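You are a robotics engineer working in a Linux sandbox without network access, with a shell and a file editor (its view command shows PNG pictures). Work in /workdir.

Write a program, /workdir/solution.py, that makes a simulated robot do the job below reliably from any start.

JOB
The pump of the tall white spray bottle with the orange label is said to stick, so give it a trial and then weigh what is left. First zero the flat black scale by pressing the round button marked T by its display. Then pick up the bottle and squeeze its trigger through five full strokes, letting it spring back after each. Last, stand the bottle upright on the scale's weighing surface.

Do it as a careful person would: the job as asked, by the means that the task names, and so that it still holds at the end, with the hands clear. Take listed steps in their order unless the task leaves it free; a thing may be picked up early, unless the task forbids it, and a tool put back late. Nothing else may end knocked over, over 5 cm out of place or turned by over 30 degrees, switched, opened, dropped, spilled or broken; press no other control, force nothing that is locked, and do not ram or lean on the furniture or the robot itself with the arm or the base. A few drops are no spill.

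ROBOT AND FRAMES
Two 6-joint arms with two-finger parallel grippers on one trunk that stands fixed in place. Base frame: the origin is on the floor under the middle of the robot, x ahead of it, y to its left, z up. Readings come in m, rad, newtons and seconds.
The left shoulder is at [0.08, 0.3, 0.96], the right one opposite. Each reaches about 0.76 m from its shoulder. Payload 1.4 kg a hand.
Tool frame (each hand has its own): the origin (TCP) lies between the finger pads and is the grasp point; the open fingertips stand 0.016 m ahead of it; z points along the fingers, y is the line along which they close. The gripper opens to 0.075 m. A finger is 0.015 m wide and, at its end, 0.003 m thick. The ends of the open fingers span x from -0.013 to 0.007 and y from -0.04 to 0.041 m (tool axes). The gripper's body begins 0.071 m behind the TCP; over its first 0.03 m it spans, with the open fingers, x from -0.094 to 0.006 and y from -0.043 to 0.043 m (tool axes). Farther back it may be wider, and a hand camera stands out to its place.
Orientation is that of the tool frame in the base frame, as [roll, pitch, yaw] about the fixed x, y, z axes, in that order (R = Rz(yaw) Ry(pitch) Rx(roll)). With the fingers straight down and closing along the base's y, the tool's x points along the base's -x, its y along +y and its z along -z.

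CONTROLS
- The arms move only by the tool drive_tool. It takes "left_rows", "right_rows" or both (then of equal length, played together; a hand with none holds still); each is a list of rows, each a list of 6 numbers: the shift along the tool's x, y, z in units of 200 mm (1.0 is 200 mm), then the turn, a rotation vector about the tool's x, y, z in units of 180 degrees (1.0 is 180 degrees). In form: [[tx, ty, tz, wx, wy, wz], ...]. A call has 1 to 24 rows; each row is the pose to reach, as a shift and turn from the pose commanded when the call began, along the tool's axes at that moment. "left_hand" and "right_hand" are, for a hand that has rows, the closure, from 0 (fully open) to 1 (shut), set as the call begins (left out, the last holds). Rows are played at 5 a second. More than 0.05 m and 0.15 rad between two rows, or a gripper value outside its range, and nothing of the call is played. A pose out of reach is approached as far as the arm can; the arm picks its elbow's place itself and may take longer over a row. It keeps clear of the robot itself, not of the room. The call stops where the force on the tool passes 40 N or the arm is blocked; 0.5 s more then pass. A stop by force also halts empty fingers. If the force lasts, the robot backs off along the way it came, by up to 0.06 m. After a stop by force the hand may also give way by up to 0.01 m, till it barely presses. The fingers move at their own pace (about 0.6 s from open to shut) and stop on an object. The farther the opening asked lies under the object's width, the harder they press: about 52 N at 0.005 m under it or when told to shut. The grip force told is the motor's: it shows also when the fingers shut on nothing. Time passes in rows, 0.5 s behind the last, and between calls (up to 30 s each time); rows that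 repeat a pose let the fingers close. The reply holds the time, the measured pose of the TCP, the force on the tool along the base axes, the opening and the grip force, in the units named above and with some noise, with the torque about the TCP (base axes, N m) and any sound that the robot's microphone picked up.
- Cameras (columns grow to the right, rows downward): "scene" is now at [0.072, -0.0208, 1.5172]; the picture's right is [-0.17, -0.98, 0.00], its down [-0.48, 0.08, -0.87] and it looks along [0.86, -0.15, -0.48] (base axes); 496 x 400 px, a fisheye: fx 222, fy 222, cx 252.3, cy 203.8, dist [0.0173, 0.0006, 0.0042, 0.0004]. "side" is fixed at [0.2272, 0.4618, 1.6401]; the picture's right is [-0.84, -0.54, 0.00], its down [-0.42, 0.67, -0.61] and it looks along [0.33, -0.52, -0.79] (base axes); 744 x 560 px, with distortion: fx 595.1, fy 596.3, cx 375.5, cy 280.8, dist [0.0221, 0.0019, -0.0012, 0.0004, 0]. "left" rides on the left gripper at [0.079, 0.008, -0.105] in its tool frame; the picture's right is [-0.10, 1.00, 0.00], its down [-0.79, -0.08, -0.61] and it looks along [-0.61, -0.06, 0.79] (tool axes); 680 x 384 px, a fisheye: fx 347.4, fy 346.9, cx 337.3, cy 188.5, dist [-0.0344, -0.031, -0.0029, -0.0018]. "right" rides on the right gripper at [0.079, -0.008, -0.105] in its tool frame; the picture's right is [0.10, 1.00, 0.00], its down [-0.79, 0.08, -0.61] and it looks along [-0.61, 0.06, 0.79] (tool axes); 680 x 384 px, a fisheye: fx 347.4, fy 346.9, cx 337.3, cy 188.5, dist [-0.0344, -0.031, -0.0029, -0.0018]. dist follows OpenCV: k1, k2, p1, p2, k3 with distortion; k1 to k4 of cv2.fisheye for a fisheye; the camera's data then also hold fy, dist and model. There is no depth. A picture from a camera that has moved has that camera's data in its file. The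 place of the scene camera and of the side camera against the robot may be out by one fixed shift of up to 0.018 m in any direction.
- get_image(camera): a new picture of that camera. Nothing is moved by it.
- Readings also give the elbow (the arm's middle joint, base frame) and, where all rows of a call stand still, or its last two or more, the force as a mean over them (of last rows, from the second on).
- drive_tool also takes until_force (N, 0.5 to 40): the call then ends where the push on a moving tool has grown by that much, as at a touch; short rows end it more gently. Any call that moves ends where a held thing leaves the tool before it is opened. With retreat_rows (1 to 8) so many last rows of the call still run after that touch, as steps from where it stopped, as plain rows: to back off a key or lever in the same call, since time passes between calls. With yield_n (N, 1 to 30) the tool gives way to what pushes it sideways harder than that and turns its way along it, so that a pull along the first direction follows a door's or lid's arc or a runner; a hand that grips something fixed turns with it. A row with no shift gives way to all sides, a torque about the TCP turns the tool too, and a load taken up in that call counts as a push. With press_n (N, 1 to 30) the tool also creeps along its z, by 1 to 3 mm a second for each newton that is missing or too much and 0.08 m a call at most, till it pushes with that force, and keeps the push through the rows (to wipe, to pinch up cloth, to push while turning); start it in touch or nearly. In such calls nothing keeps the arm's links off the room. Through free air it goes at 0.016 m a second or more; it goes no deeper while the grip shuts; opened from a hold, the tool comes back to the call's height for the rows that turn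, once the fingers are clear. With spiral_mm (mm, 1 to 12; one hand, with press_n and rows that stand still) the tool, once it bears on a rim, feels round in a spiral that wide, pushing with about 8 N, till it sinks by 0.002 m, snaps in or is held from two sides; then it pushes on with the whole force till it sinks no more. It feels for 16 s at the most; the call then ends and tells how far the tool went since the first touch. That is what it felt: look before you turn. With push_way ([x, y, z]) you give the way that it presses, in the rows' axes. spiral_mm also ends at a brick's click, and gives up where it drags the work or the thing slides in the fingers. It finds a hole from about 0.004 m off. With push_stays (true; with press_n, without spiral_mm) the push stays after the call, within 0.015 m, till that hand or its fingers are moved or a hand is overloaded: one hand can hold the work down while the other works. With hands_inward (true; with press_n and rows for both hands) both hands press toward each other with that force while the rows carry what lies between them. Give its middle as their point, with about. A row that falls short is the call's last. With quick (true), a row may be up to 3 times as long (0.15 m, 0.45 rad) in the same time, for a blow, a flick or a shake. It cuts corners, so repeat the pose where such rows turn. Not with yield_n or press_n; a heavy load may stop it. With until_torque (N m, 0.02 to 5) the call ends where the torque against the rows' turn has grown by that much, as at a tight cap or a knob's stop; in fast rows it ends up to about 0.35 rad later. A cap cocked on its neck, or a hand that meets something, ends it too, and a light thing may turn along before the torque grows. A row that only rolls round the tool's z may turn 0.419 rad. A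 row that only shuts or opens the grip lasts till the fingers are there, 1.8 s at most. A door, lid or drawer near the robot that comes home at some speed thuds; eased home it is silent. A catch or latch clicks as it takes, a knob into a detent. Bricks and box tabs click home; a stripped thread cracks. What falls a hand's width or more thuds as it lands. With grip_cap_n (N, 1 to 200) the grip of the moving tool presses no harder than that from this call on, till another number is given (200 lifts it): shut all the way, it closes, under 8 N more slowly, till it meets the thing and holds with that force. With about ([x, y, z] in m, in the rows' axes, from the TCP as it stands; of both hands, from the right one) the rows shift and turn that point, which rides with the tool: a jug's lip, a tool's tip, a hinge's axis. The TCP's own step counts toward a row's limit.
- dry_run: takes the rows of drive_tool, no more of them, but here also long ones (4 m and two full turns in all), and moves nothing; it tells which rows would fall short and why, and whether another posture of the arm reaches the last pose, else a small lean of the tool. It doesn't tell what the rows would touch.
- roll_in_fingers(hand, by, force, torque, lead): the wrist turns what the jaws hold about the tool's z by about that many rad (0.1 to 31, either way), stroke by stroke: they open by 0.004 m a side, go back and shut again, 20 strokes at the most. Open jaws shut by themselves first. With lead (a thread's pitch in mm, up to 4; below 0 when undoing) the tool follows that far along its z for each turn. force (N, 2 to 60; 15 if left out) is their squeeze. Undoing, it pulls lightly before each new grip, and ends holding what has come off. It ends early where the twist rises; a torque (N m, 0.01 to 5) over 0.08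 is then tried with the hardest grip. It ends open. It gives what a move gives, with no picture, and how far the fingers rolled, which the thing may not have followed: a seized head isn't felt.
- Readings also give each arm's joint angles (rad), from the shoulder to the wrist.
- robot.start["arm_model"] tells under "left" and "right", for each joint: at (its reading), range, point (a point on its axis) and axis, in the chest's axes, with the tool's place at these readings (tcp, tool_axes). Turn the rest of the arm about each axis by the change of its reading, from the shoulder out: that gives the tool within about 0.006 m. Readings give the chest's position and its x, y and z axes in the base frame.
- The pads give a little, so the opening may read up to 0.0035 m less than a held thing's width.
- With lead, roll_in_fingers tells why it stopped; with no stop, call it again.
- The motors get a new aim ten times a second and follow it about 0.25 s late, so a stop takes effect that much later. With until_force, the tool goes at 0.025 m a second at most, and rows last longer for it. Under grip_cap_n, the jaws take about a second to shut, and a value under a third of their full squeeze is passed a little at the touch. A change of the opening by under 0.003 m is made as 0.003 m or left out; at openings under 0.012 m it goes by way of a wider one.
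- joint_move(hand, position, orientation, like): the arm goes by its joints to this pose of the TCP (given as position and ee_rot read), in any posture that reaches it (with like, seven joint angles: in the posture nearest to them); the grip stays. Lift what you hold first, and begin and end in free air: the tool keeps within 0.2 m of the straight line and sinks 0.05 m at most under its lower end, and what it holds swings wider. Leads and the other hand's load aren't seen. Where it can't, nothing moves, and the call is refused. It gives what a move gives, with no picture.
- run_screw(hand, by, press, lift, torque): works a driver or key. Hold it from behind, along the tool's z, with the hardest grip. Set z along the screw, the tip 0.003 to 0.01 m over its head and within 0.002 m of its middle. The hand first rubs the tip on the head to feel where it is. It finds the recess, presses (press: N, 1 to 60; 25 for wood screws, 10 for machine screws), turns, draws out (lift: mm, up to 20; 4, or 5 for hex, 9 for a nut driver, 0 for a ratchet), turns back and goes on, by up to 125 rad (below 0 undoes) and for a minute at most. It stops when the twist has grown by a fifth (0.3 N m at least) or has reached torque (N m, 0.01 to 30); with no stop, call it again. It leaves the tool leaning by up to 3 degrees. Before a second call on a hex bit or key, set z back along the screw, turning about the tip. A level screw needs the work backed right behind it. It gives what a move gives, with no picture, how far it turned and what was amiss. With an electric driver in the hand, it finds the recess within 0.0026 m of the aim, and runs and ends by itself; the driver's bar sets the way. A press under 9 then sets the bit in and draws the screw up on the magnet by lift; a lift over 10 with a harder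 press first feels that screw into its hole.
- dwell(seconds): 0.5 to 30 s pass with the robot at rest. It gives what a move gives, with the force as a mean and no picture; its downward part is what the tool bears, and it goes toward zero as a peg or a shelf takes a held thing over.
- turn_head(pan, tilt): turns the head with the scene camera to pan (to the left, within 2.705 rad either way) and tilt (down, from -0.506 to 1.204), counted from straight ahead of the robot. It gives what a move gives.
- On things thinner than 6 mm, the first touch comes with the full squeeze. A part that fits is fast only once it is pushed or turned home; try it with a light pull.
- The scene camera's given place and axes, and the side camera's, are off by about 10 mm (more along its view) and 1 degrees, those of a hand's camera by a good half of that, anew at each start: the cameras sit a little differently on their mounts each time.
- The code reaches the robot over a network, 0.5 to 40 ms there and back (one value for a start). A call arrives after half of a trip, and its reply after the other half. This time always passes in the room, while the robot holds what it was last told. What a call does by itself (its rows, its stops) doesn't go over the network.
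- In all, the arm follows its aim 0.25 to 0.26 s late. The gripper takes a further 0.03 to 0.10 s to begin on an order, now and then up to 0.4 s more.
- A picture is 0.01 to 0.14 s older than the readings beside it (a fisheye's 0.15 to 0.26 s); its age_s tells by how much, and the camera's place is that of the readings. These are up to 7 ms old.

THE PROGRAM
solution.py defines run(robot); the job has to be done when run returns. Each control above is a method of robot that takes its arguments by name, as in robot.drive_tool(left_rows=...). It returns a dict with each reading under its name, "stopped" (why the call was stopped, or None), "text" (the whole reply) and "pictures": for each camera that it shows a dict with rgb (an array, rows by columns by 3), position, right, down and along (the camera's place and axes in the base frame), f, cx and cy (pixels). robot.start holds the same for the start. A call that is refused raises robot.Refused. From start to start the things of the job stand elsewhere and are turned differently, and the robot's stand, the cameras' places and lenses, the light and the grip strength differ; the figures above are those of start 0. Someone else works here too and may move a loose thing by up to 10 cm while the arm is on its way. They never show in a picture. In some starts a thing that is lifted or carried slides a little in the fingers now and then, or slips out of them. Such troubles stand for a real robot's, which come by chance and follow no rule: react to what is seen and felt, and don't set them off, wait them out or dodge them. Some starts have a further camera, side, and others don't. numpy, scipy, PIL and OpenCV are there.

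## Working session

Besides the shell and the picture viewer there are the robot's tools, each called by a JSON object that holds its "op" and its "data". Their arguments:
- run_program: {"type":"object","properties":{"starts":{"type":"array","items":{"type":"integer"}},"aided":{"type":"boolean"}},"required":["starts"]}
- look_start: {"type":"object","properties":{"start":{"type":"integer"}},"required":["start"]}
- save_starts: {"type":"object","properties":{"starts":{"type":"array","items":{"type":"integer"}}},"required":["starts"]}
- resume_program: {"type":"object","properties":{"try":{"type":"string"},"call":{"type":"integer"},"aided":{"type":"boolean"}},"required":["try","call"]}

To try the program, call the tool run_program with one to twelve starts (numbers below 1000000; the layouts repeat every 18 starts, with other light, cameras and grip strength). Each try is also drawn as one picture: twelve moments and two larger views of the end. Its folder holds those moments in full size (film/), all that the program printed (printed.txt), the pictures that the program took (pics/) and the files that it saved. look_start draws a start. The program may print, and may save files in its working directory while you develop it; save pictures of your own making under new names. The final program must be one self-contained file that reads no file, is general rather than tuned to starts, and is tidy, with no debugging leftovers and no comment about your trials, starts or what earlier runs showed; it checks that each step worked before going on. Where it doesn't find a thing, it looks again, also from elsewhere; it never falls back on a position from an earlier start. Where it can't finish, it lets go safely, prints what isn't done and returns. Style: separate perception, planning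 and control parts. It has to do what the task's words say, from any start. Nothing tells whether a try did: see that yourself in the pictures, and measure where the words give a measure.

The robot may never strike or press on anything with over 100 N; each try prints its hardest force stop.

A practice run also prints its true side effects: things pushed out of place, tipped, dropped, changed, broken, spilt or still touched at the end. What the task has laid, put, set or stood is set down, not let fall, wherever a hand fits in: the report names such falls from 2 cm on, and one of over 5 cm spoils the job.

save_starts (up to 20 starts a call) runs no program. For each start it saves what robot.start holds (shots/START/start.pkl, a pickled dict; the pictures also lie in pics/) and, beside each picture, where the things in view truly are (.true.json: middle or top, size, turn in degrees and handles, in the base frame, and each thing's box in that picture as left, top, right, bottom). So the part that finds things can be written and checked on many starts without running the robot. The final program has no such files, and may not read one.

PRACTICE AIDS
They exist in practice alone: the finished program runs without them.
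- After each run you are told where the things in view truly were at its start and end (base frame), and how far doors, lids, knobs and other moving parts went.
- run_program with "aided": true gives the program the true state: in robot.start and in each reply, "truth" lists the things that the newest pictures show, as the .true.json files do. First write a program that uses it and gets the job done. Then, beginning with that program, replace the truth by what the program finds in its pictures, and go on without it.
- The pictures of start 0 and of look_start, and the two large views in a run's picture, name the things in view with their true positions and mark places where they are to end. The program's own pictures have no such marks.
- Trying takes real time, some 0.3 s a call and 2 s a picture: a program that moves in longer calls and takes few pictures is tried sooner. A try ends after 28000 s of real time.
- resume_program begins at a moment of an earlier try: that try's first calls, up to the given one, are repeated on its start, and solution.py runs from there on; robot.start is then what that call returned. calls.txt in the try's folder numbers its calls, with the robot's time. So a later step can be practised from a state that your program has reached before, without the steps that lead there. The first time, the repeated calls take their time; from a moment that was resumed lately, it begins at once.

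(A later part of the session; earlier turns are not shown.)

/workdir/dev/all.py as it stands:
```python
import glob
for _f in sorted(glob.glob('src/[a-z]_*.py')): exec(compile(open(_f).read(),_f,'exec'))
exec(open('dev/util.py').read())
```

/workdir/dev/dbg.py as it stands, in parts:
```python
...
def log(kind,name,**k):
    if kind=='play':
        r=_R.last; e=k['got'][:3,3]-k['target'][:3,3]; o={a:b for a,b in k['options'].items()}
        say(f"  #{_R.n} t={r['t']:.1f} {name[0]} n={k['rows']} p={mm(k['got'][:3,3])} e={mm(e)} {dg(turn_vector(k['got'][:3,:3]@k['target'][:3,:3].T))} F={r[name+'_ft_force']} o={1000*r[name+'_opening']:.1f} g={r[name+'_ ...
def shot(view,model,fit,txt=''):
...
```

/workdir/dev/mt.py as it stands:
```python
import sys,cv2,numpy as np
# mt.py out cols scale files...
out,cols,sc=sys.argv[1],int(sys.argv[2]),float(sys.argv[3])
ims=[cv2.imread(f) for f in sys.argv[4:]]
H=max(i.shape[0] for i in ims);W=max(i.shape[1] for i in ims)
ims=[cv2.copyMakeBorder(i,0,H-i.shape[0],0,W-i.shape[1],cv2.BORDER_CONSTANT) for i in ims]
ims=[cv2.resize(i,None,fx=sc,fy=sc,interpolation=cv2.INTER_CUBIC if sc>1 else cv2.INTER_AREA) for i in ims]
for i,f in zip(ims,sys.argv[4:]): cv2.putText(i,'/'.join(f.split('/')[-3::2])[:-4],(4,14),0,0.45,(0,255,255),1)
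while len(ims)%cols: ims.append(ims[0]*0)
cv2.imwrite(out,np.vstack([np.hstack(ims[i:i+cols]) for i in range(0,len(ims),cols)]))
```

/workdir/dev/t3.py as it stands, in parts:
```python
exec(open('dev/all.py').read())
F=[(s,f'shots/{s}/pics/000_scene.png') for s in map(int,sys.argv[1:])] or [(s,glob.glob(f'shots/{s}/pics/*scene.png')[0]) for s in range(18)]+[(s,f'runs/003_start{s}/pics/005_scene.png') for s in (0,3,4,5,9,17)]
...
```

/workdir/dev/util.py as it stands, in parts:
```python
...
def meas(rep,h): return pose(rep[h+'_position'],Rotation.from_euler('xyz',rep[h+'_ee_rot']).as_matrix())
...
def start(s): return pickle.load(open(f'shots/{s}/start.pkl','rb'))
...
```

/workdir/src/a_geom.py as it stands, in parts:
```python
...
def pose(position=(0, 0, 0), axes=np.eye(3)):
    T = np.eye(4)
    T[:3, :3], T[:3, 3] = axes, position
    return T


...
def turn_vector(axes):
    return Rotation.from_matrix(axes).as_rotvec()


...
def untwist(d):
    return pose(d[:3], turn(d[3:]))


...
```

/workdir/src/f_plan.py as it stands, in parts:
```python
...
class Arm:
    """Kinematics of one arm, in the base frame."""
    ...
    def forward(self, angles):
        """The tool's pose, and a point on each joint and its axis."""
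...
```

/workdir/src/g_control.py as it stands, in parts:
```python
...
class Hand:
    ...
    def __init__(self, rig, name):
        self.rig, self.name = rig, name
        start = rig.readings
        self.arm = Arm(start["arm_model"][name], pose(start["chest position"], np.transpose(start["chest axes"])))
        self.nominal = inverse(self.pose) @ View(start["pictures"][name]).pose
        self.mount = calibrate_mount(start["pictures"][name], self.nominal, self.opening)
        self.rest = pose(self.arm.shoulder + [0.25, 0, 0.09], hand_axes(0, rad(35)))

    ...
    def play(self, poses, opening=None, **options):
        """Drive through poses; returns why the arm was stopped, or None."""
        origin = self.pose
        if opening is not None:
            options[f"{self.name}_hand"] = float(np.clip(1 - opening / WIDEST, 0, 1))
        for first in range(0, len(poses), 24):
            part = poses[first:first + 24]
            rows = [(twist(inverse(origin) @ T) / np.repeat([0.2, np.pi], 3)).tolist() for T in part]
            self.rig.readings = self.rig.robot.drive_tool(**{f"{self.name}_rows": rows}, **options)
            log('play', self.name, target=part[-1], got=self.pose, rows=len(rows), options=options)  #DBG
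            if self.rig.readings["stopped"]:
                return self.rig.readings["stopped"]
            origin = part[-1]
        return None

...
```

```bash
cd /workdir && cut -c1-230 runs/004_start0/log.txt
```

```text
  #1 t=3.3 l n=13 p=[329.7 299.6 1051.0] e=[-0.3 -0.3 0.9] [-0.2 0.4 -0.3] F=[1.0, -0.4, 1.9] o=74.9 g=0.0   
  #2 t=6.4 r n=13 p=[329.7 -300.8 1050.1] e=[-0.3 -0.7 0.0] [0.1 0.3 -0.0] F=[0.5, -1.0, 2.5] o=74.9 g=0.0   
  #6 SEE scale match=0.77 sup=223 pivot=[583.4 37.2 874.7] up=[-0.3 0.1] head=[0.3]
  #6 SEE bottle match=0.42 sup=157 pivot=[591.5 -85.1 1055.4] up=[0.1 0.1] head=[-95.2]
press 0.856 [-57.9 36.0]
  #7 t=15.6 l n=14 p=[554.2 89.5 950.3] e=[2.5 2.3 2.4] [0.1 -0.8 1.1] F=[-5.9, 1.8, -1.3] o=0.0 g=40.3 {'left_hand': 1.0}  
  #8 SEE scale match=0.74 sup=617 pivot=[579.6 42.0 868.4] up=[3.9 0.6] head=[-0.1]
tip [-24.8 39.1 67.9]
  #9 t=17.4 l n=6 p=[578.9 53.1 911.3] e=[1.3 2.8 -0.2] [0.3 -0.2 -0.5] F=[-6.3, 1.4, -0.3] o=0.0 g=39.8   
  #10 t=18.4 l n=2 p=[577.1 50.7 911.5] e=[-0.5 0.4 0.0] [-0.1 0.2 -0.3] F=[-2.3, 0.3, 0.1] o=0.0 g=40.1   
  #11 SEE scale match=0.63 sup=1134 pivot=[580.3 44.5 871.6] up=[4.2 0.9] head=[-0.7]
tip [-1.2 -2.2 26.8]
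  #12 t=19.6 l n=3 p=[578.5 50.5 904.0] e=[1.2 -2.2 7.4] [0.2 -0.5 0.3] F=[0.6, -0.4, 2.4] o=0.0 g=39.8   
  #13 t=20.5 l n=2 p=[575.0 50.9 894.5] e=[-2.3 -1.8 -2.1] [-0.2 0.1 -0.0] F=[-1.7, 0.1, 2.1] o=0.0 g=40.2   
  #14 t=21.4 l n=2 p=[575.0 51.6 894.5] e=[-2.3 -1.1 -2.1] [-0.3 0.1 -0.1] F=[-4.0, 1.3, 1.3] o=0.0 g=40.1   
  #15 t=22.3 l n=2 p=[576.2 52.1 894.5] e=[-1.1 -0.6 -2.1] [0.0 0.4 0.0] F=[-6.2, 1.0, 0.1] o=0.0 g=40.0   
  #16 SEE scale match=0.47 sup=950 pivot=[583.4 46.7 871.4] up=[3.9 0.7] head=[-0.1]
tip [-4.1 -2.7 9.7]
  #17 t=23.3 l n=2 p=[580.5 54.1 892.9] e=[0.6 -0.6 0.4] [-0.2 0.0 -0.5] F=[-7.2, 1.0, 0.0] o=0.0 g=39.8   
  #18 SEE scale match=0.45 sup=919 pivot=[582.3 46.9 871.0] up=[4.1 0.5] head=[-0.0]
tip [1.5 -0.9 9.0]
  #19 t=26.3 l n=12 p=[589.5 50.9 883.7] e=[9.0 -3.2 -9.2] [-1.1 -3.2 -0.1] F=[-2.5, -0.3, 2.5] o=0.0 g=40.0 {'press_n': 5, 'push_way': [0.812500711914332, -0.00030556961788491706, 0.5829601185037547]}  
t_joint angles: [-0.005, -0.681, 0.0, 2.255, 0.614, 1.566, -0.002]
right_elbow: [-0.086, -0.299, 1.1651]
left joints allow a turn about the tool's z of: [1.571, -2.443]
chest position: [0.0, -0.0, 0.9601]
chest axes: [[1.0, 0.0, 0.0], [0.0, 1.0, 0.0], [0.0, 0.0, 1.0]]
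head pan, tilt: [-0.051, 0.817]
  #20 SEE scale match=0.47 sup=400 pivot=[582.7 60.3 871.9] up=[4.0 0.7] head=[1.1]
tip [11.1 -17.8 -0.3]
  #21 t=29.2 l n=12 p=[605.3 43.7 880.4] e=[15.8 -7.2 -3.3] [-2.2 -6.0 -0.4] F=[0.5, -0.2, 9.7] o=0.0 g=40.2 {'press_n': 12, 'push_way': [0.812500711914332, -0.00030556961788491706, 0.5829601185037547]}  
les: [-0.005, -0.681, 0.0, 2.255, 0.614, 1.566, -0.002]
right_elbow: [-0.086, -0.299, 1.1651]
left joints allow a turn about the tool's z of: [1.571, -2.443]
chest position: [-0.0002, -0.0, 0.9601]
chest axes: [[1.0, 0.0, 0.0002], [0.0, 1.0, 0.0], [-0.0002, 0.0, 1.0]]
head pan, tilt: [-0.051, 0.817]
  #22 SEE scale match=0.18 sup=140 pivot=[583.2 52.5 875.1] up=[3.5 1.0] head=[0.8]
tip [28.1 -17.9 -5.1]
  #23 t=30.8 l n=5 p=[598.1 45.6 883.2] e=[-7.2 1.9 -37.2] [1.3 4.2 -0.0] F=[-1.4, 1.1, 1.9] o=0.0 g=40.6   
  #24 SEE scale match=0.60 sup=513 pivot=[594.8 39.1 868.7] up=[3.2 0.4] head=[1.3]
tip [8.0 -2.2 2.6]
  #25 t=35.0 l n=18 p=[329.3 295.4 1055.9] e=[-0.7 -4.5 5.8] [2.2 5.7 0.2] F=[-0.3, -1.9, -2.4] o=74.9 g=0.1 {'left_hand': 0.0}  
  #26 t=36.9 r n=7 p=[404.5 -163.7 1063.8] e=[-2.3 -0.7 -1.6] [-0.4 0.1 -0.4] F=[-1.0, -0.2, 0.1] o=74.9 g=0.0   
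  #27 SEE survey match=0.47 sup=537 pivot=[582.7 -65.8 1076.6] up=[-1.8 -1.9] head=[-95.9]
grasp 0.3 [90.0 0.0 0.0]
  #28 t=40.4 r n=11 p=[459.8 -52.4 1065.7] e=[0.1 0.1 2.6] [0.3 -0.2 0.7] F=[-1.7, -2.7, 0.1] o=50.2 g=0.0 {'right_hand': 0.33333333333333326}  
  #29 SEE bottle match=0.53 sup=401 pivot=[586.2 -70.8 1071.6] up=[0.0 -1.7] head=[-95.2]
tcp in bottle [-6.6 -127.5 193.5] [-0.0 -2.0 0.7]
  #30 t=42.5 r n=7 p=[525.4 -63.8 1065.3] e=[-2.0 1.3 3.5] [0.1 -0.7 -0.3] F=[-4.0, -2.8, -0.4] o=50.2 g=0.2   
  #31 t=43.4 r n=2 p=[527.4 -64.8 1061.0] e=[-0.0 0.3 -0.8] [-0.3 0.1 0.1] F=[-3.2, -1.7, 0.0] o=50.2 g=0.1   
  #32 SEE bottle match=0.54 sup=462 pivot=[587.5 -76.3 1070.8] up=[0.6 -1.5] head=[-95.1]
tcp in bottle [-5.9 -60.7 189.3] [0.0 -0.4 0.0]
  #33 t=44.8 r n=4 p=[562.9 -74.8 1062.7] e=[-0.6 -0.9 1.6] [0.1 -0.4 -0.0] F=[-3.9, -2.5, -0.3] o=50.2 g=0.1   
  #34 SEE bottle match=0.48 sup=444 pivot=[586.9 -78.1 1070.3] up=[0.2 -1.4] head=[-95.6]
tcp in bottle [-0.8 -24.1 192.3] [-0.4 -0.0 0.2]
  #35 t=46.0 r n=3 p=[583.7 -77.6 1060.4] e=[0.8 -0.1 0.1] [0.1 0.1 0.2] F=[-6.8, -4.4, 0.0] o=50.2 g=0.1   
  #36 SEE bottle match=0.36 sup=321 pivot=[586.0 -78.6 1068.7] up=[0.5 -0.9] head=[-93.3]
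tcp in bottle [-0.7 -2.2 191.7] [2.1 -0.1 0.7]
  #37 t=48.0 r n=3 p=[584.3 -78.2 1058.9] e=[0.6 -0.6 -1.5] [-0.1 0.3 -0.1] F=[-4.3, -1.7, -0.3] o=31.7 g=30.0 {'grip_cap_n': 30, 'right_hand': 1.0}  
  #38 t=49.1 r n=3 p=[584.3 -78.2 1058.9] e=[0.0 0.0 0.0] [0.0 0.0 0.0] F=[-3.9, -2.3, -0.2] o=31.7 g=31.1 {'right_hand': 1.0}  
  #39 SEE held match=0.42 sup=284 pivot=[583.5 -78.0 1067.4] up=[-0.7 -0.2] head=[-93.1]
tcp in bottle [0.2 0.8 191.5] [2.4 1.4 1.2]
  #40 t=50.5 r n=4 p=[585.6 -74.1 1061.5] e=[1.3 4.1 -37.4] [-1.0 4.1 0.3] F=[0.4, 1.1, -5.1] o=31.7 g=30.4   
  #41 t=52.3 r n=4 p=[581.6 -80.7 1084.7] e=[-2.7 -2.5 -14.2] [-3.4 3.4 0.2] F=[-0.8, -0.7, -7.3] o=33.3 g=32.2   
  #42 t=53.4 r n=3 p=[581.6 -80.5 1085.1] e=[-2.7 -2.3 -13.8] [-3.1 3.2 0.1] F=[-1.5, -0.8, -7.5] o=33.3 g=31.5   
  #43 t=54.5 r n=3 p=[583.0 -78.8 1090.4] e=[-1.3 -0.6 -8.5] [-1.0 1.6 0.0] F=[-2.1, -1.5, -6.0] o=33.3 g=31.8   
  #44 SEE held match=0.19 sup=143 pivot=[589.3 -83.7 1098.4] up=[0.6 2.1] head=[-86.9]
tcp in bottle [-5.5 -5.9 192.1] [8.6 1.7 2.6]
  #46 t=55.8 r n=3 p=[589.0 -75.3 1086.4] e=[4.7 2.9 12.5] [0.9 -1.6 -0.2] F=[0.8, 0.0, -3.3] o=33.0 g=30.7   
  #47 t=56.9 r n=3 p=[588.6 -76.6 1086.1] e=[4.3 1.6 12.2] [1.4 -2.7 -0.3] F=[3.8, 2.4, -2.9] o=33.0 g=30.2   
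  #48 t=58.0 r n=3 p=[586.9 -76.6 1085.7] e=[2.6 1.6 11.8] [1.4 -2.5 0.3] F=[4.0, 2.9, -3.4] o=33.0 g=30.0   
  #49 t=58.9 r n=2 p=[585.1 -75.6 1084.9] e=[0.8 2.6 11.0] [1.6 -2.0 0.4] F=[-0.5, -0.6, -3.1] o=32.7 g=30.5   
  #50 t=59.9 r n=2 p=[585.2 -76.5 1084.9] e=[0.1 -0.9 2.0] [0.1 -0.1 -0.1] F=[0.7, -0.2, -2.3] o=32.7 g=29.4   
  #51 t=60.8 r n=2 p=[585.0 -76.6 1085.0] e=[-0.2 -0.1 2.1] [0.1 -0.1 -0.0] F=[4.5, 2.6, -0.2] o=32.7 g=29.7   
  #52 t=61.7 r n=2 p=[584.6 -75.9 1084.7] e=[-0.4 0.7 1.7] [0.1 -0.2 0.1] F=[5.5, 2.6, -0.2] o=32.7 g=29.4   
  #53 t=62.6 r n=2 p=[584.3 -75.8 1084.7] e=[-0.3 0.1 2.0] [0.1 -0.2 -0.0] F=[5.0, 1.9, -0.3] o=32.7 g=28.9   
  #54 t=63.5 r n=2 p=[583.8 -75.8 1084.9] e=[-0.5 0.0 2.2] [0.2 -0.4 -0.0] F=[3.7, 1.8, 0.4] o=32.7 g=29.6   
  #55 t=64.4 r n=2 p=[583.7 -75.7 1084.8] e=[-0.1 0.1 1.9] [0.0 0.0 0.0] F=[4.2, 1.0, 0.6] o=32.7 g=29.8   
  #56 t=65.3 r n=2 p=[583.9 -76.3 1084.7] e=[0.2 -0.6 1.9] [0.1 -0.1 -0.1] F=[3.8, 3.0, -0.2] o=32.7 g=29.0   
  #57 t=66.3 r n=2 p=[583.7 -76.7 1084.3] e=[-0.2 -0.4 1.6] [0.2 -0.4 0.1] F=[3.3, 1.7, 1.3] o=32.7 g=29.0   
  #58 t=67.2 r n=2 p=[583.7 -76.6 1084.1] e=[-0.0 0.1 1.8] [0.0 0.0 0.0] F=[1.2, 1.2, 1.1] o=32.7 g=28.4   
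  #59 t=68.1 r n=2 p=[583.4 -76.4 1084.0] e=[-0.3 0.2 1.9] [0.1 -0.2 0.1] F=[1.0, 0.1, 1.0] o=32.7 g=28.5   
  #60 t=69.0 r n=2 p=[583.2 -76.8 1083.9] e=[-0.2 -0.4 1.9] [0.1 -0.3 -0.1] F=[0.5, 0.4, 1.4] o=32.7 g=28.8   
  #61 t=69.9 r n=2 p=[583.2 -77.2 1083.8] e=[-0.0 -0.4 1.9] [0.1 -0.2 -0.1] F=[0.0, 0.8, 2.4] o=32.7 g=28.8   
  #62 SEE held match=0.22 sup=163 pivot=[597.2 -86.0 1100.3] up=[-6.5 -2.2] head=[-84.8]
tcp in bottle [-9.5 -15.0 184.9] [10.4 2.9 2.1]
  #63 t=71.4 r n=3 p=[583.2 -75.4 1084.3] e=[0.0 1.8 0.5] [0.7 -0.4 0.4] F=[-0.5, 0.8, 0.7] o=49.5 g=0.2 {'right_hand': 0.33333333333333326}  
  #64 t=73.7 r n=9 p=[485.8 -65.8 1073.7] e=[2.0 0.9 -4.6] [1.0 -0.2 -0.7] F=[3.1, 1.4, -0.1] o=49.8 g=0.2   
  #65 SEE after match=0.38 sup=313 pivot=[602.0 -55.1 1076.4] up=[-0.0 -1.6] head=[-98.6]
```

```bash
cd /workdir && d=runs/004_start0; python3 dev/mt.py v/a.png 3 0.6 $d/fit_018* $d/fit_020* $d/fit_024* $d/fit_036* $d/fit_039* $d/fit_044* $d/fit_062* $d/fit_065* $d/pics/*45_side.png; cat > dev/t7.py <<'E'
exec(open('dev/all.py').read())
def ik(A,T,q):
    for _ in range(30):
        F,P,X=A.forward(q); e=np.r_[T[:3,3]-F[:3,3],turn_vector(T[:3,:3]@F[:3,:3].T)]
        J=np.r_[np.cross(X,F[:3,3]-P).T,X.T]; q=q+np.linalg.solve(J.T@J+1e-6*np.eye(6),J.T@e)
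    return q
def series(d,h,s):
    st=start(s); A=Arm(st['arm_model'][h],pose(st['chest position'])); C=pickle.load(open(d+'/calls.pkl','rb'))
    cmd=meas(st,h); out=[]
    for n,(k,a,r) in enumerate(C):
        if k!='drive_tool' or h+'_rows' not in a: continue
        cmd=cmd@untwist(np.array(a[h+'_rows'][-1])*np.repeat([.2,np.pi],3))
        q=np.array(r[h+'_joint angles'])[A.used]; F,P,X=A.forward(q); J=np.r_[np.cross(X,F[:3,3]-P).T,X.T]
        tau=J.T@np.r_[r[h+'_ft_force'],r[h+'_wrist_torque']]
        qm=ik(A,meas(r,h),q)
        out.append((n+1,qm,ik(A,cmd,q),tau,(F[:3,3]-meas(r,h)[:3,3])))
    return out
if __name__=='__main__':
  for d,s in(('runs/004_start0',0),('runs/004_start7',7)):
    o=series(d,'right',s); E=np.array([x[1]-x[2] for x in o]); Tq=np.array([x[3] for x in o]); Q=np.array([x[1] for x in o])
    for j in range(6):
        p=np.polyfit(E[:,j],Tq[:,j],1); print(j,p,np.std(np.polyval(p,E[:,j])-Tq[:,j]).round(3))
    for i,x in enumerate(o[:24]): print(x[0],'dq',np.degrees(Q[i]-Q[i-1]).round(1),'e',np.degrees(E[i]).round(1),'tau',Tq[i].round(2))
E
python3 dev/t7.py
```

```text
0 [-30.729   0.01 ] 0.37
1 [67.6   -0.053] 0.532
2 [78.069  0.186] 0.573
3 [6.983 0.01 ] 0.322
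4 [33.261  0.139] 0.303
5 [ 9.825 -0.025] 0.078
2 dq [-44.  -48.    5.6  83.1 -49.6  -2.3] e [-0.2  0.2 -0.3  0.3 -0.1 -0. ] tau [-0.26 -0.55 -1.07 -0.49  0.16 -0.05]
26 dq [ 21.7  23.3 -15.1  -8.2  -0.3  -0.6] e [ 0.2 -0.2  0.3  0.4  0.7  0.3] tau [ 0.03 -0.04  0.21  0.25  0.05 -0.03]
28 dq [ 26.9  23.2  10.9 -72.4  54.1   0.8] e [-0.2 -0.6  0.5  0.5 -0.3  0.4] tau [-0.61 -0.3   0.53  0.17  0.42 -0.17]
30 dq [ -8.3   7.5 -10.9   5.7  -8.    1.4] e [ 0.3 -0.6  0.6 -0.5  0.4 -0.2] tau [-0.42 -0.38  0.83  0.22  0.58 -0.1 ]
31 dq [-0.4  0.2 -0.1  0.9 -0.8  0.3] e [ 0.3 -0.5  0.6 -0.4  0.4 -0.4] tau [-0.08 -0.39  0.52  0.13  0.37 -0.08]
33 dq [-4.2  4.2 -6.1  1.9 -4.2  0.1] e [ 0.2 -0.8  1.  -1.   0.3 -0.5] tau [-0.42 -0.33  0.79  0.26  0.51 -0.11]
35 dq [-1.8  3.4 -4.3  1.1 -1.6  0.1] e [ 0.1 -0.8  0.9 -0.7 -0.1 -0.3] tau [-0.81 -0.89  1.08  0.29  0.84 -0.17]
37 dq [-0.1  0.1 -0.1  0.3  0.   0.1] e [-0.  -0.7  0.7 -0.4 -0.  -0.2] tau [ 0.09 -0.31  0.75  0.25  0.31 -0.07]
38 dq [0. 0. 0. 0. 0. 0.] e [-0.  -0.7  0.7 -0.4 -0.  -0.2] tau [-0.29 -0.39  0.69  0.2   0.39 -0.07]
40 dq [ 0.1 -0.2 -4.7  9.9 -0.3  1.8] e [ 0.1  1.9  1.8  1.1 -0.4  1.6] tau [ 0.45  2.49  1.74  0.59 -0.22  0.39]
41 dq [-0.1 -2.4 -1.   2.3  0.2 -3.1] e [-0.   2.   1.7  5.  -0.5  0.4] tau [-0.22  3.48  3.07  1.21  0.1   0.14]
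42 dq [ 0.   0.   0.  -0.2  0.1  0.3] e [-0.   2.1  1.6  8.7 -0.5 -0.6] tau [-0.02  3.91  3.64  1.7   0.03 -0.17]
43 dq [-0.  -0.   0.2 -2.  -0.   1.1] e [ 0.   2.3  1.7 10.4 -0.5 -0.5] tau [-0.31  2.97  3.05  1.42  0.24 -0.12]
46 dq [ 0.   2.   1.5 -7.3  0.3 -0.2] e [ 0.   1.9  1.   9.6 -0.3 -0.5] tau [-0.1   2.12  1.63  0.89 -0.09 -0.21]
47 dq [-0.1  0.   1.2 -2.6 -0.  -0.3] e [-0.   2.2  0.3  6.7 -0.  -0.9] tau [ 0.44  2.42  1.03  0.71 -0.47 -0.1 ]
48 dq [-0.1 -0.5  0.7  0.1 -0.6  0.1] e [-0.1  2.1  0.1  4.  -0.4 -1.2] tau [ 0.65  2.63  1.09  0.69 -0.54 -0.11]
49 dq [ 0.2 -0.3 -0.   1.1  0.1  0.6] e [-0.   1.8 -0.1  2.2 -0.6 -0.9] tau [-0.18  1.47  1.36  0.55  0.09 -0.01]
50 dq [-0.1 -0.   0.1 -0.2  0.   0. ] e [-0.1  1.6 -0.2  2.4 -0.6 -0.8] tau [-0.24  1.35  1.02  0.51  0.01 -0.1 ]
51 dq [ 0.  -0.   0.1 -0.3  0.  -0. ] e [-0.1  1.4 -0.3  2.5 -0.6 -0.8] tau [ 0.38  0.95 -0.34  0.04 -0.51 -0.14]
52 dq [ 0.1  0.   0.2 -0.4 -0.   0. ] e [-0.   1.3 -0.4  2.5 -0.6 -0.8] tau [ 0.19  1.05 -0.45  0.01 -0.56 -0.08]
53 dq [ 0.  -0.   0.2 -0.5  0.  -0. ] e [ 0.   1.1 -0.4  2.4 -0.6 -0.8] tau [-0.11  1.03 -0.28  0.09 -0.4  -0.15]
54 dq [ 0.  -0.   0.4 -0.9  0.  -0. ] e [ 0.   0.9 -0.2  2.  -0.6 -0.9] tau [ 0.15  0.49 -0.48 -0.03 -0.39 -0.14]
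55 dq [ 0.  0.  0. -0.  0. -0.] e [ 0.1  0.8 -0.4  2.4 -0.5 -0.9] tau [-0.4   0.38 -0.56 -0.07 -0.25 -0.18]
56 dq [-0.   0.   0.1 -0.3  0.1 -0. ] e [ 0.   0.6 -0.6  2.5 -0.5 -0.9] tau [ 0.78  0.94 -0.27  0.1  -0.61 -0.09]
0 [56.046  0.012] 0.216
1 [73.201 -0.077] 0.465
2 [101.558  -0.247] 0.392
3 [-32.887  -0.077] 0.308
4 [-12.14    0.017] 0.113
5 [-2.728 -0.014] 0.04
2 dq [ 21.5 -21.6 -40.6  99.6 -26.5  -2.1] e [-0.2  0.4 -0.6  0.8 -0.2 -0.2] tau [-0.12 -0.32 -1.19 -0.74  0.07 -0.05]
25 dq [-21.9 -15.4   0.3  13.6   5.6   4.3] e [ 0.3  0.1 -0.4 -0.2  0.  -0.1] tau [ 0.07  0.07  0.1  -0.08 -0.05 -0.04]
27 dq [ 15.8  13.6  39.7 -86.8  35.9  -2.7] e [-0.1 -0.3 -0.7  0.8 -0.3  0.5] tau [-0.42 -1.07 -1.34 -0.64  0.28 -0.11]
29 dq [-17.2  27.9 -11.  -18.7 -14.2  -1.9] e [ 0.2 -0.7  0.5  0.5  0.2  0.1] tau [-0.07 -0.24  0.57  0.07  0.2  -0.05]
30 dq [-0.3  0.4 -1.1  0.1 -0.8  0.1] e [-0.  -0.5  0.5 -0.  -0.2 -0.3] tau [-0.04 -0.03  0.64  0.17  0.16 -0.06]
32 dq [-4.7  8.8 -4.1 -4.  -5.8  1.8] e [ 0.2 -0.7  0.4  0.5  0.3 -0.3] tau [ 0.11 -0.22  0.69  0.11  0.11 -0.05]
34 dq [-2.2  5.1 -4.  -1.9 -2.6  0.8] e [ 0.2 -0.8  0.4  0.9  0.4 -0.1] tau [-0.08 -0.39  0.68  0.05  0.16 -0.09]
36 dq [-0.1  0.5 -0.1 -1.1 -0.1  0.1] e [ 0.1 -0.3  0.3 -0.2  0.3 -0. ] tau [ 0.07 -0.36  0.37 -0.03  0.06  0.01]
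37 dq [0. 0. 0. 0. 0. 0.] e [ 0.1 -0.3  0.3 -0.2  0.3 -0. ] tau [ 0.37 -0.53 -0.05 -0.18 -0.08  0.02]
39 dq [ 0.1 -6.6 -4.2 11.5  0.  -0. ] e [ 0.2  0.7  0.7 -0.9  0.3 -0.1] tau [ 0.38  1.69  1.55  0.86 -0.17  0.05]
40 dq [ 0.  -1.5 -0.6  1.4  0.1  0. ] e [ 0.3  0.3  0.5 -0.2  0.5 -0.1] tau [ 0.46  0.92  0.76  0.43 -0.19  0.04]
43 dq [-0.   4.   2.2 -7.2  0.   0. ] e [ 0.3 -0.5 -0.6  0.8  0.6 -0.1] tau [ 0.55 -0.76 -0.59 -0.34 -0.16 -0.  ]
44 dq [-0.2  1.   1.4 -1.6 -0.6 -0. ] e [ 0.1 -0.3 -0.3  0.2  0.2 -0.1] tau [ 0.03 -1.23 -1.32 -0.68 -0.02 -0.04]
45 dq [-0.1  0.2  0.2 -0.4 -0.2  0. ] e [ 0.  -0.6 -0.3  0.4 -0.  -0.1] tau [ 0.13 -0.72 -0.68 -0.36 -0.    0.03]
46 dq [ 0.   0.5  0.3 -0.8  0.1  0. ] e [ 0.1 -0.5 -0.2  0.3  0.1 -0. ] tau [ 0.58 -1.02 -0.83 -0.5  -0.19  0.05]
47 dq [ 0.1  0.4  0.1 -0.5  0.1 -0. ] e [ 0.1 -0.5 -0.3  0.4  0.1 -0.1] tau [ 0.2  -0.54 -0.52 -0.26 -0.05  0.  ]
48 dq [ 0.   0.4  0.3 -0.7  0.1  0. ] e [ 0.1 -0.6 -0.2  0.4  0.2 -0.1] tau [ 0.04 -0.84 -1.   -0.47 -0.01 -0.04]
49 dq [-0.   0.7  0.1 -0.7 -0.1 -0. ] e [ 0.1 -0.3 -0.3  0.4  0.1 -0.1] tau [ 0.34 -1.24 -1.08 -0.63 -0.08 -0.01]
50 dq [-0.1  0.4  0.2 -0.7 -0.1  0. ] e [ 0.  -0.4 -0.3  0.3  0.  -0. ] tau [ 0.4  -0.72 -0.96 -0.42 -0.15  0.02]
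51 dq [ 0.   0.4  0.2 -0.5  0.1 -0.1] e [ 0.1 -0.5 -0.3  0.5  0.1 -0.1] tau [-0.04 -0.82 -0.54 -0.38  0.07 -0.01]
52 dq [ 0.   0.3  0.4 -0.8 -0.   0. ] e [ 0.1 -0.6 -0.1  0.3  0.1 -0.1] tau [ 0.21 -0.81 -0.85 -0.45 -0.11  0.02]
53 dq [ 0.   0.5 -0.  -0.3 -0.  -0. ] e [ 0.1 -0.6 -0.3  0.6  0.1 -0.1] tau [ 0.15 -1.17 -1.14 -0.63 -0.05  0.01]
54 dq [ 0.   0.7  0.2 -1.   0.1  0. ] e [ 0.1 -0.4 -0.2  0.3  0.2 -0.1] tau [ 0.22 -0.68 -0.5  -0.33 -0.06  0.02]
55 dq [-0.1  0.3  0.1 -0.4 -0.1  0. ] e [ 0.1 -0.6 -0.3  0.5  0.1 -0. ] tau [ 0.09 -1.47 -1.37 -0.79 -0.03  0.01][ WARN:0@0.025] global loadsave.cpp:275 findDecoder imread_('runs/004_start0/pics/*45_side.png'): can't open/read file: check file path/integrity
Traceback (most recent call last):
  File "/workdir/dev/mt.py", line 5, in <module>
    H=max(i.shape[0] for i in ims);W=max(i.shape[1] for i in ims)
  File "/workdir/dev/mt.py", line 5, in <genexpr>
    H=max(i.shape[0] for i in ims);W=max(i.shape[1] for i in ims)
          ^^^^^^^
AttributeError: 'NoneType' object has no attribute 'shape'
```

View /workdir/v/a.png

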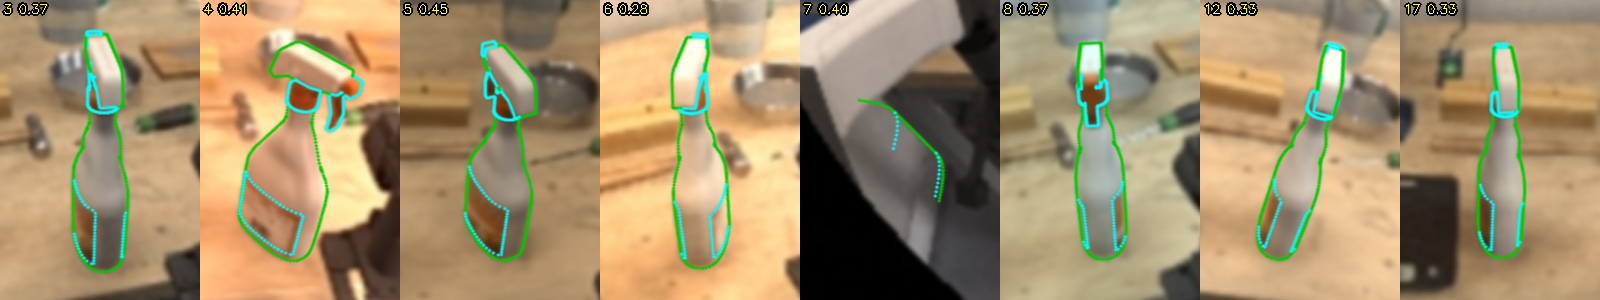

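```bash
cd /workdir && d=runs/004_start0; ls $d/pics | grep png | tr '\n' ' '; rm v/a.png; python3 dev/mt.py v/a.png 3 0.6 $d/fit_018* $d/fit_020* $d/fit_024* $d/fit_036* $d/fit_039* $d/fit_044* $d/fit_062* $d/fit_065* runs/004_start7/fit_041*; sed -n '10,75p' runs/004_start7/log.txt | grep -v -e '^chest' -e '^head' -e elbow -e 'joints allow' -e '^les' -e angles | cut -c1-190
```

```text
000_left.png 000_right.png 000_scene.png 000_side.png 004_left.png 005_right.png 007_scene.png 010_left.png 013_left.png 019_left.png 021_left.png 023_left.png 026_left.png 028_left.png 032_right.png 035_right.png 038_right.png 040_right.png 043_right.png 046_right.png 052_right.png 053_side.png 073_right.png 076_right.png   #10 t=18.6 l n=2 p=[577.0 18.2 912.2] e=[0.4 -1.4 1.1] [0.1 -0.1 -0.1] F=[-1.8, 0.1, 0.9] o=0.0 g=40.8   
  #11 SEE scale match=0.77 sup=1433 pivot=[581.2 2.2 872.4] up=[3.7 0.6] head=[-1.3]
tip [-2.0 12.6 25.0]
  #12 t=19.8 l n=3 p=[577.2 9.8 896.9] e=[-0.8 4.4 -2.4] [0.1 0.7 -0.6] F=[-7.6, 4.4, -0.7] o=0.0 g=40.7   
  #13 t=20.7 l n=2 p=[579.3 4.5 900.2] e=[1.3 -0.9 0.9] [-0.1 -0.2 0.2] F=[-7.4, 4.9, -0.3] o=0.0 g=40.4   
  #14 SEE scale match=0.74 sup=1505 pivot=[581.4 0.1 872.8] up=[3.6 0.6] head=[-1.5]
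tip [1.2 1.2 12.6]
  #15 t=21.7 l n=2 p=[580.0 3.0 898.8] e=[2.2 -0.3 3.1] [-0.1 -0.6 0.3] F=[3.4, -1.1, 2.6] o=0.0 g=40.2   
  #16 t=22.6 l n=2 p=[578.6 3.3 895.5] e=[0.8 0.0 -0.2] [0.1 -0.2 0.1] F=[1.2, 0.1, 1.4] o=0.0 g=40.5   
  #17 SEE scale match=0.73 sup=1470 pivot=[581.0 0.1 872.5] up=[3.7 0.6] head=[-1.6]
tip [1.2 0.1 8.1]
  #18 t=25.6 l n=12 p=[582.5 0.6 888.5] e=[3.9 -2.7 -7.0] [-0.9 -1.7 0.1] F=[4.0, -2.6, 4.9] o=0.0 g=40.0 {'press_n': 5, 'push_way': [0.6456247210545305, -0.002288926218531264, 0.76365141287
.679, 0.0, 2.251, 0.621, 1.569, -0.003]
heard: click
  #19 SEE scale match=0.57 sup=1187 pivot=[581.9 0.1 871.9] up=[3.7 0.4] head=[-1.8]
tip [5.2 -2.7 2.1]
  #20 t=28.5 l n=12 p=[599.8 -10.7 884.8] e=[17.3 -11.3 -3.7] [-3.2 -5.8 -0.1] F=[1.6, 0.1, 8.1] o=0.0 g=40.3 {'press_n': 12, 'push_way': [0.6456247210545305, -0.002288926218531264, 0.763651
: [-0.002, -0.679, 0.0, 2.251, 0.621, 1.569, -0.003]
  #21 SEE scale match=0.52 sup=1203 pivot=[582.8 1.0 870.9] up=[3.6 0.3] head=[-2.7]
tip [23.7 -14.7 1.3]
  #22 t=30.1 l n=5 p=[586.5 -3.8 888.1] e=[-13.3 6.9 -36.7] [3.0 5.5 -0.0] F=[-6.8, 3.4, -0.1] o=0.0 g=40.2   
  #23 SEE scale match=0.58 sup=1220 pivot=[581.7 0.6 872.3] up=[3.8 0.5] head=[-2.0]
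tip [9.6 -7.4 1.6]
  #24 t=34.7 l n=19 p=[331.8 299.2 1055.9] e=[1.9 -0.8 5.8] [1.3 2.5 -0.2] F=[3.2, 2.0, 3.2] o=75.0 g=0.1 {'left_hand': 0.0}  
  #25 t=36.6 r n=7 p=[241.4 -386.9 1065.8] e=[2.2 1.2 2.9] [-0.2 -1.1 0.2] F=[0.5, -0.2, -0.5] o=75.0 g=0.1   
  #26 SEE survey match=0.11 sup=80 pivot=[408.5 -529.3 1020.4] up=[-0.2 -0.4] head=[-137.3]
grasp 0.3 [90.0 0.0 0.0]
  #27 t=39.7 r n=9 p=[323.7 -438.5 1010.4] e=[-0.8 -0.4 -0.3] [0.6 -0.1 -0.2] F=[-2.2, -0.7, 4.0] o=50.0 g=0.0 {'right_hand': 0.33333333333333326}  
  #28 SEE bottle match=0.12 sup=88 pivot=[414.7 -565.0 1028.2] up=[-1.4 0.7] head=[-140.2]
tcp in bottle [-10.9 -155.8 185.9] [-2.7 1.9 0.4]
  #29 t=42.1 r n=9 p=[373.1 -518.7 1012.0] e=[-4.1 1.1 -4.8] [-0.1 0.7 -0.3] F=[-2.7, 1.8, 0.2] o=50.0 g=0.1   
  #30 t=43.0 r n=2 p=[377.8 -520.4 1017.4] e=[0.6 -0.6 0.6] [-0.4 0.0 0.3] F=[-2.1, 1.5, -0.3] o=50.0 g=0.0   
  #31 SEE bottle match=0.12 sup=106 pivot=[411.6 -565.3 1016.5] up=[-2.3 -0.2] head=[-138.5]
tcp in bottle [-4.5 -56.0 202.2] [1.4 -0.3 -1.6]
  #32 t=44.4 r n=4 p=[395.4 -546.9 1005.8] e=[-0.7 0.4 -0.1] [0.1 0.3 -0.3] F=[-2.6, 2.4, 0.2] o=50.0 g=0.0   
  #33 SEE bottle match=0.12 sup=111 pivot=[411.2 -568.1 1016.8] up=[-3.4 -0.0] head=[-138.4]
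tcp in bottle [-1.8 -26.8 190.0] [0.4 1.1 -0.8]
  #34 t=45.6 r n=3 p=[409.4 -564.7 1006.1] e=[0.2 0.4 -0.5] [0.3 0.1 -0.0] F=[-3.3, 2.3, 0.6] o=50.0 g=0.1   
  #35 SEE bottle match=0.10 sup=92 pivot=[415.9 -572.3 1023.0] up=[-2.8 -0.5] head=[-135.7]
tcp in bottle [0.0 -10.5 183.3] [2.7 -0.4 0.3]
  #36 t=48.6 r n=3 p=[410.5 -565.5 1007.5] e=[1.1 -0.8 1.4] [-0.3 -0.6 0.0] F=[-2.1, 1.8, 0.6] o=0.0 g=25.3 {'grip_cap_n': 30, 'right_hand': 1.0}  
  #37 t=49.7 r n=3 p=[410.5 -565.5 1007.5] e=[0.0 0.0 0.0] [0.0 0.0 0.0] F=[-1.0, 1.8, 1.1] o=0.0 g=24.3 {'right_hand': 1.0}  
  #38 SEE held match=0.11 sup=84 pivot=[416.7 -563.2 1024.8] up=[-3.9 -0.1] head=[-137.5]
tcp in bottle [7.0 -3.3 183.2] [0.9 -0.1 0.0]
  #39 t=51.3 r n=5 p=[411.2 -565.6 1039.5] e=[0.7 -0.1 -8.0] [0.4 0.7 0.0] F=[1.1, 0.2, -4.0] o=0.0 g=25.2   
  #40 t=52.2 r n=2 p=[410.1 -565.3 1049.2] e=[-0.4 0.2 1.7] [0.0 0.1 -0.1] F=[1.2, 0.4, -2.1] o=0.0 g=25.1   
  #41 SEE held match=0.12 sup=105 pivot=[410.7 -552.1 1046.4] up=[-2.5 -0.4] head=[-134.0]
tcp in bottle [9.8 8.8 202.9] [4.5 -1.2 0.7]
  #43 t=53.6 r n=4 p=[412.4 -566.8 1032.9] e=[1.9 -1.3 10.4] [-0.5 -0.8 -0.1] F=[0.1, 1.6, 1.9] o=0.0 g=24.6   
  #44 t=54.5 r n=2 p=[410.2 -565.4 1021.4] e=[-0.3 0.1 -1.1] [-0.1 -0.1 0.3] F=[0.3, -0.1, 3.2] o=0.0 g=25.3   
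  #45 t=55.5 r n=2 p=[409.9 -565.3 1020.1] e=[-0.3 0.1 0.7] [-0.0 0.0 0.1] F=[0.1, 0.5, 1.9] o=0.0 g=25.3   
  #46 t=56.4 r n=2 p=[409.7 -565.3 1017.6] e=[-0.2 0.0 -0.5] [0.0 -0.0 -0.1] F=[0.1, 1.6, 2.5] o=0.0 g=25.0   
  #47 t=57.3 r n=2 p=[410.0 -565.2 1016.1] e=[0.3 0.1 0.5] [-0.0 0.0 -0.0] F=[0.2, 0.5, 1.5] o=0.0 g=25.4   
  #48 t=58.2 r n=2 p=[409.7 -565.2 1014.0] e=[-0.3 0.0 -0.1] [0.0 -0.0 -0.1] F=[0.6, -0.2, 2.3] o=0.0 g=24.9   
  #49 t=59.1 r n=2 p=[410.3 -565.4 1011.0] e=[0.6 -0.2 -1.0] [0.0 0.1 0.1] F=[0.0, 1.1, 3.1] o=0.0 g=24.8   
  #50 t=60.0 r n=2 p=[410.1 -565.6 1009.5] e=[-0.2 -0.2 0.5] [-0.0 -0.1 -0.0] F=[1.3, 0.3, 2.1] o=0.0 g=25.2   
```

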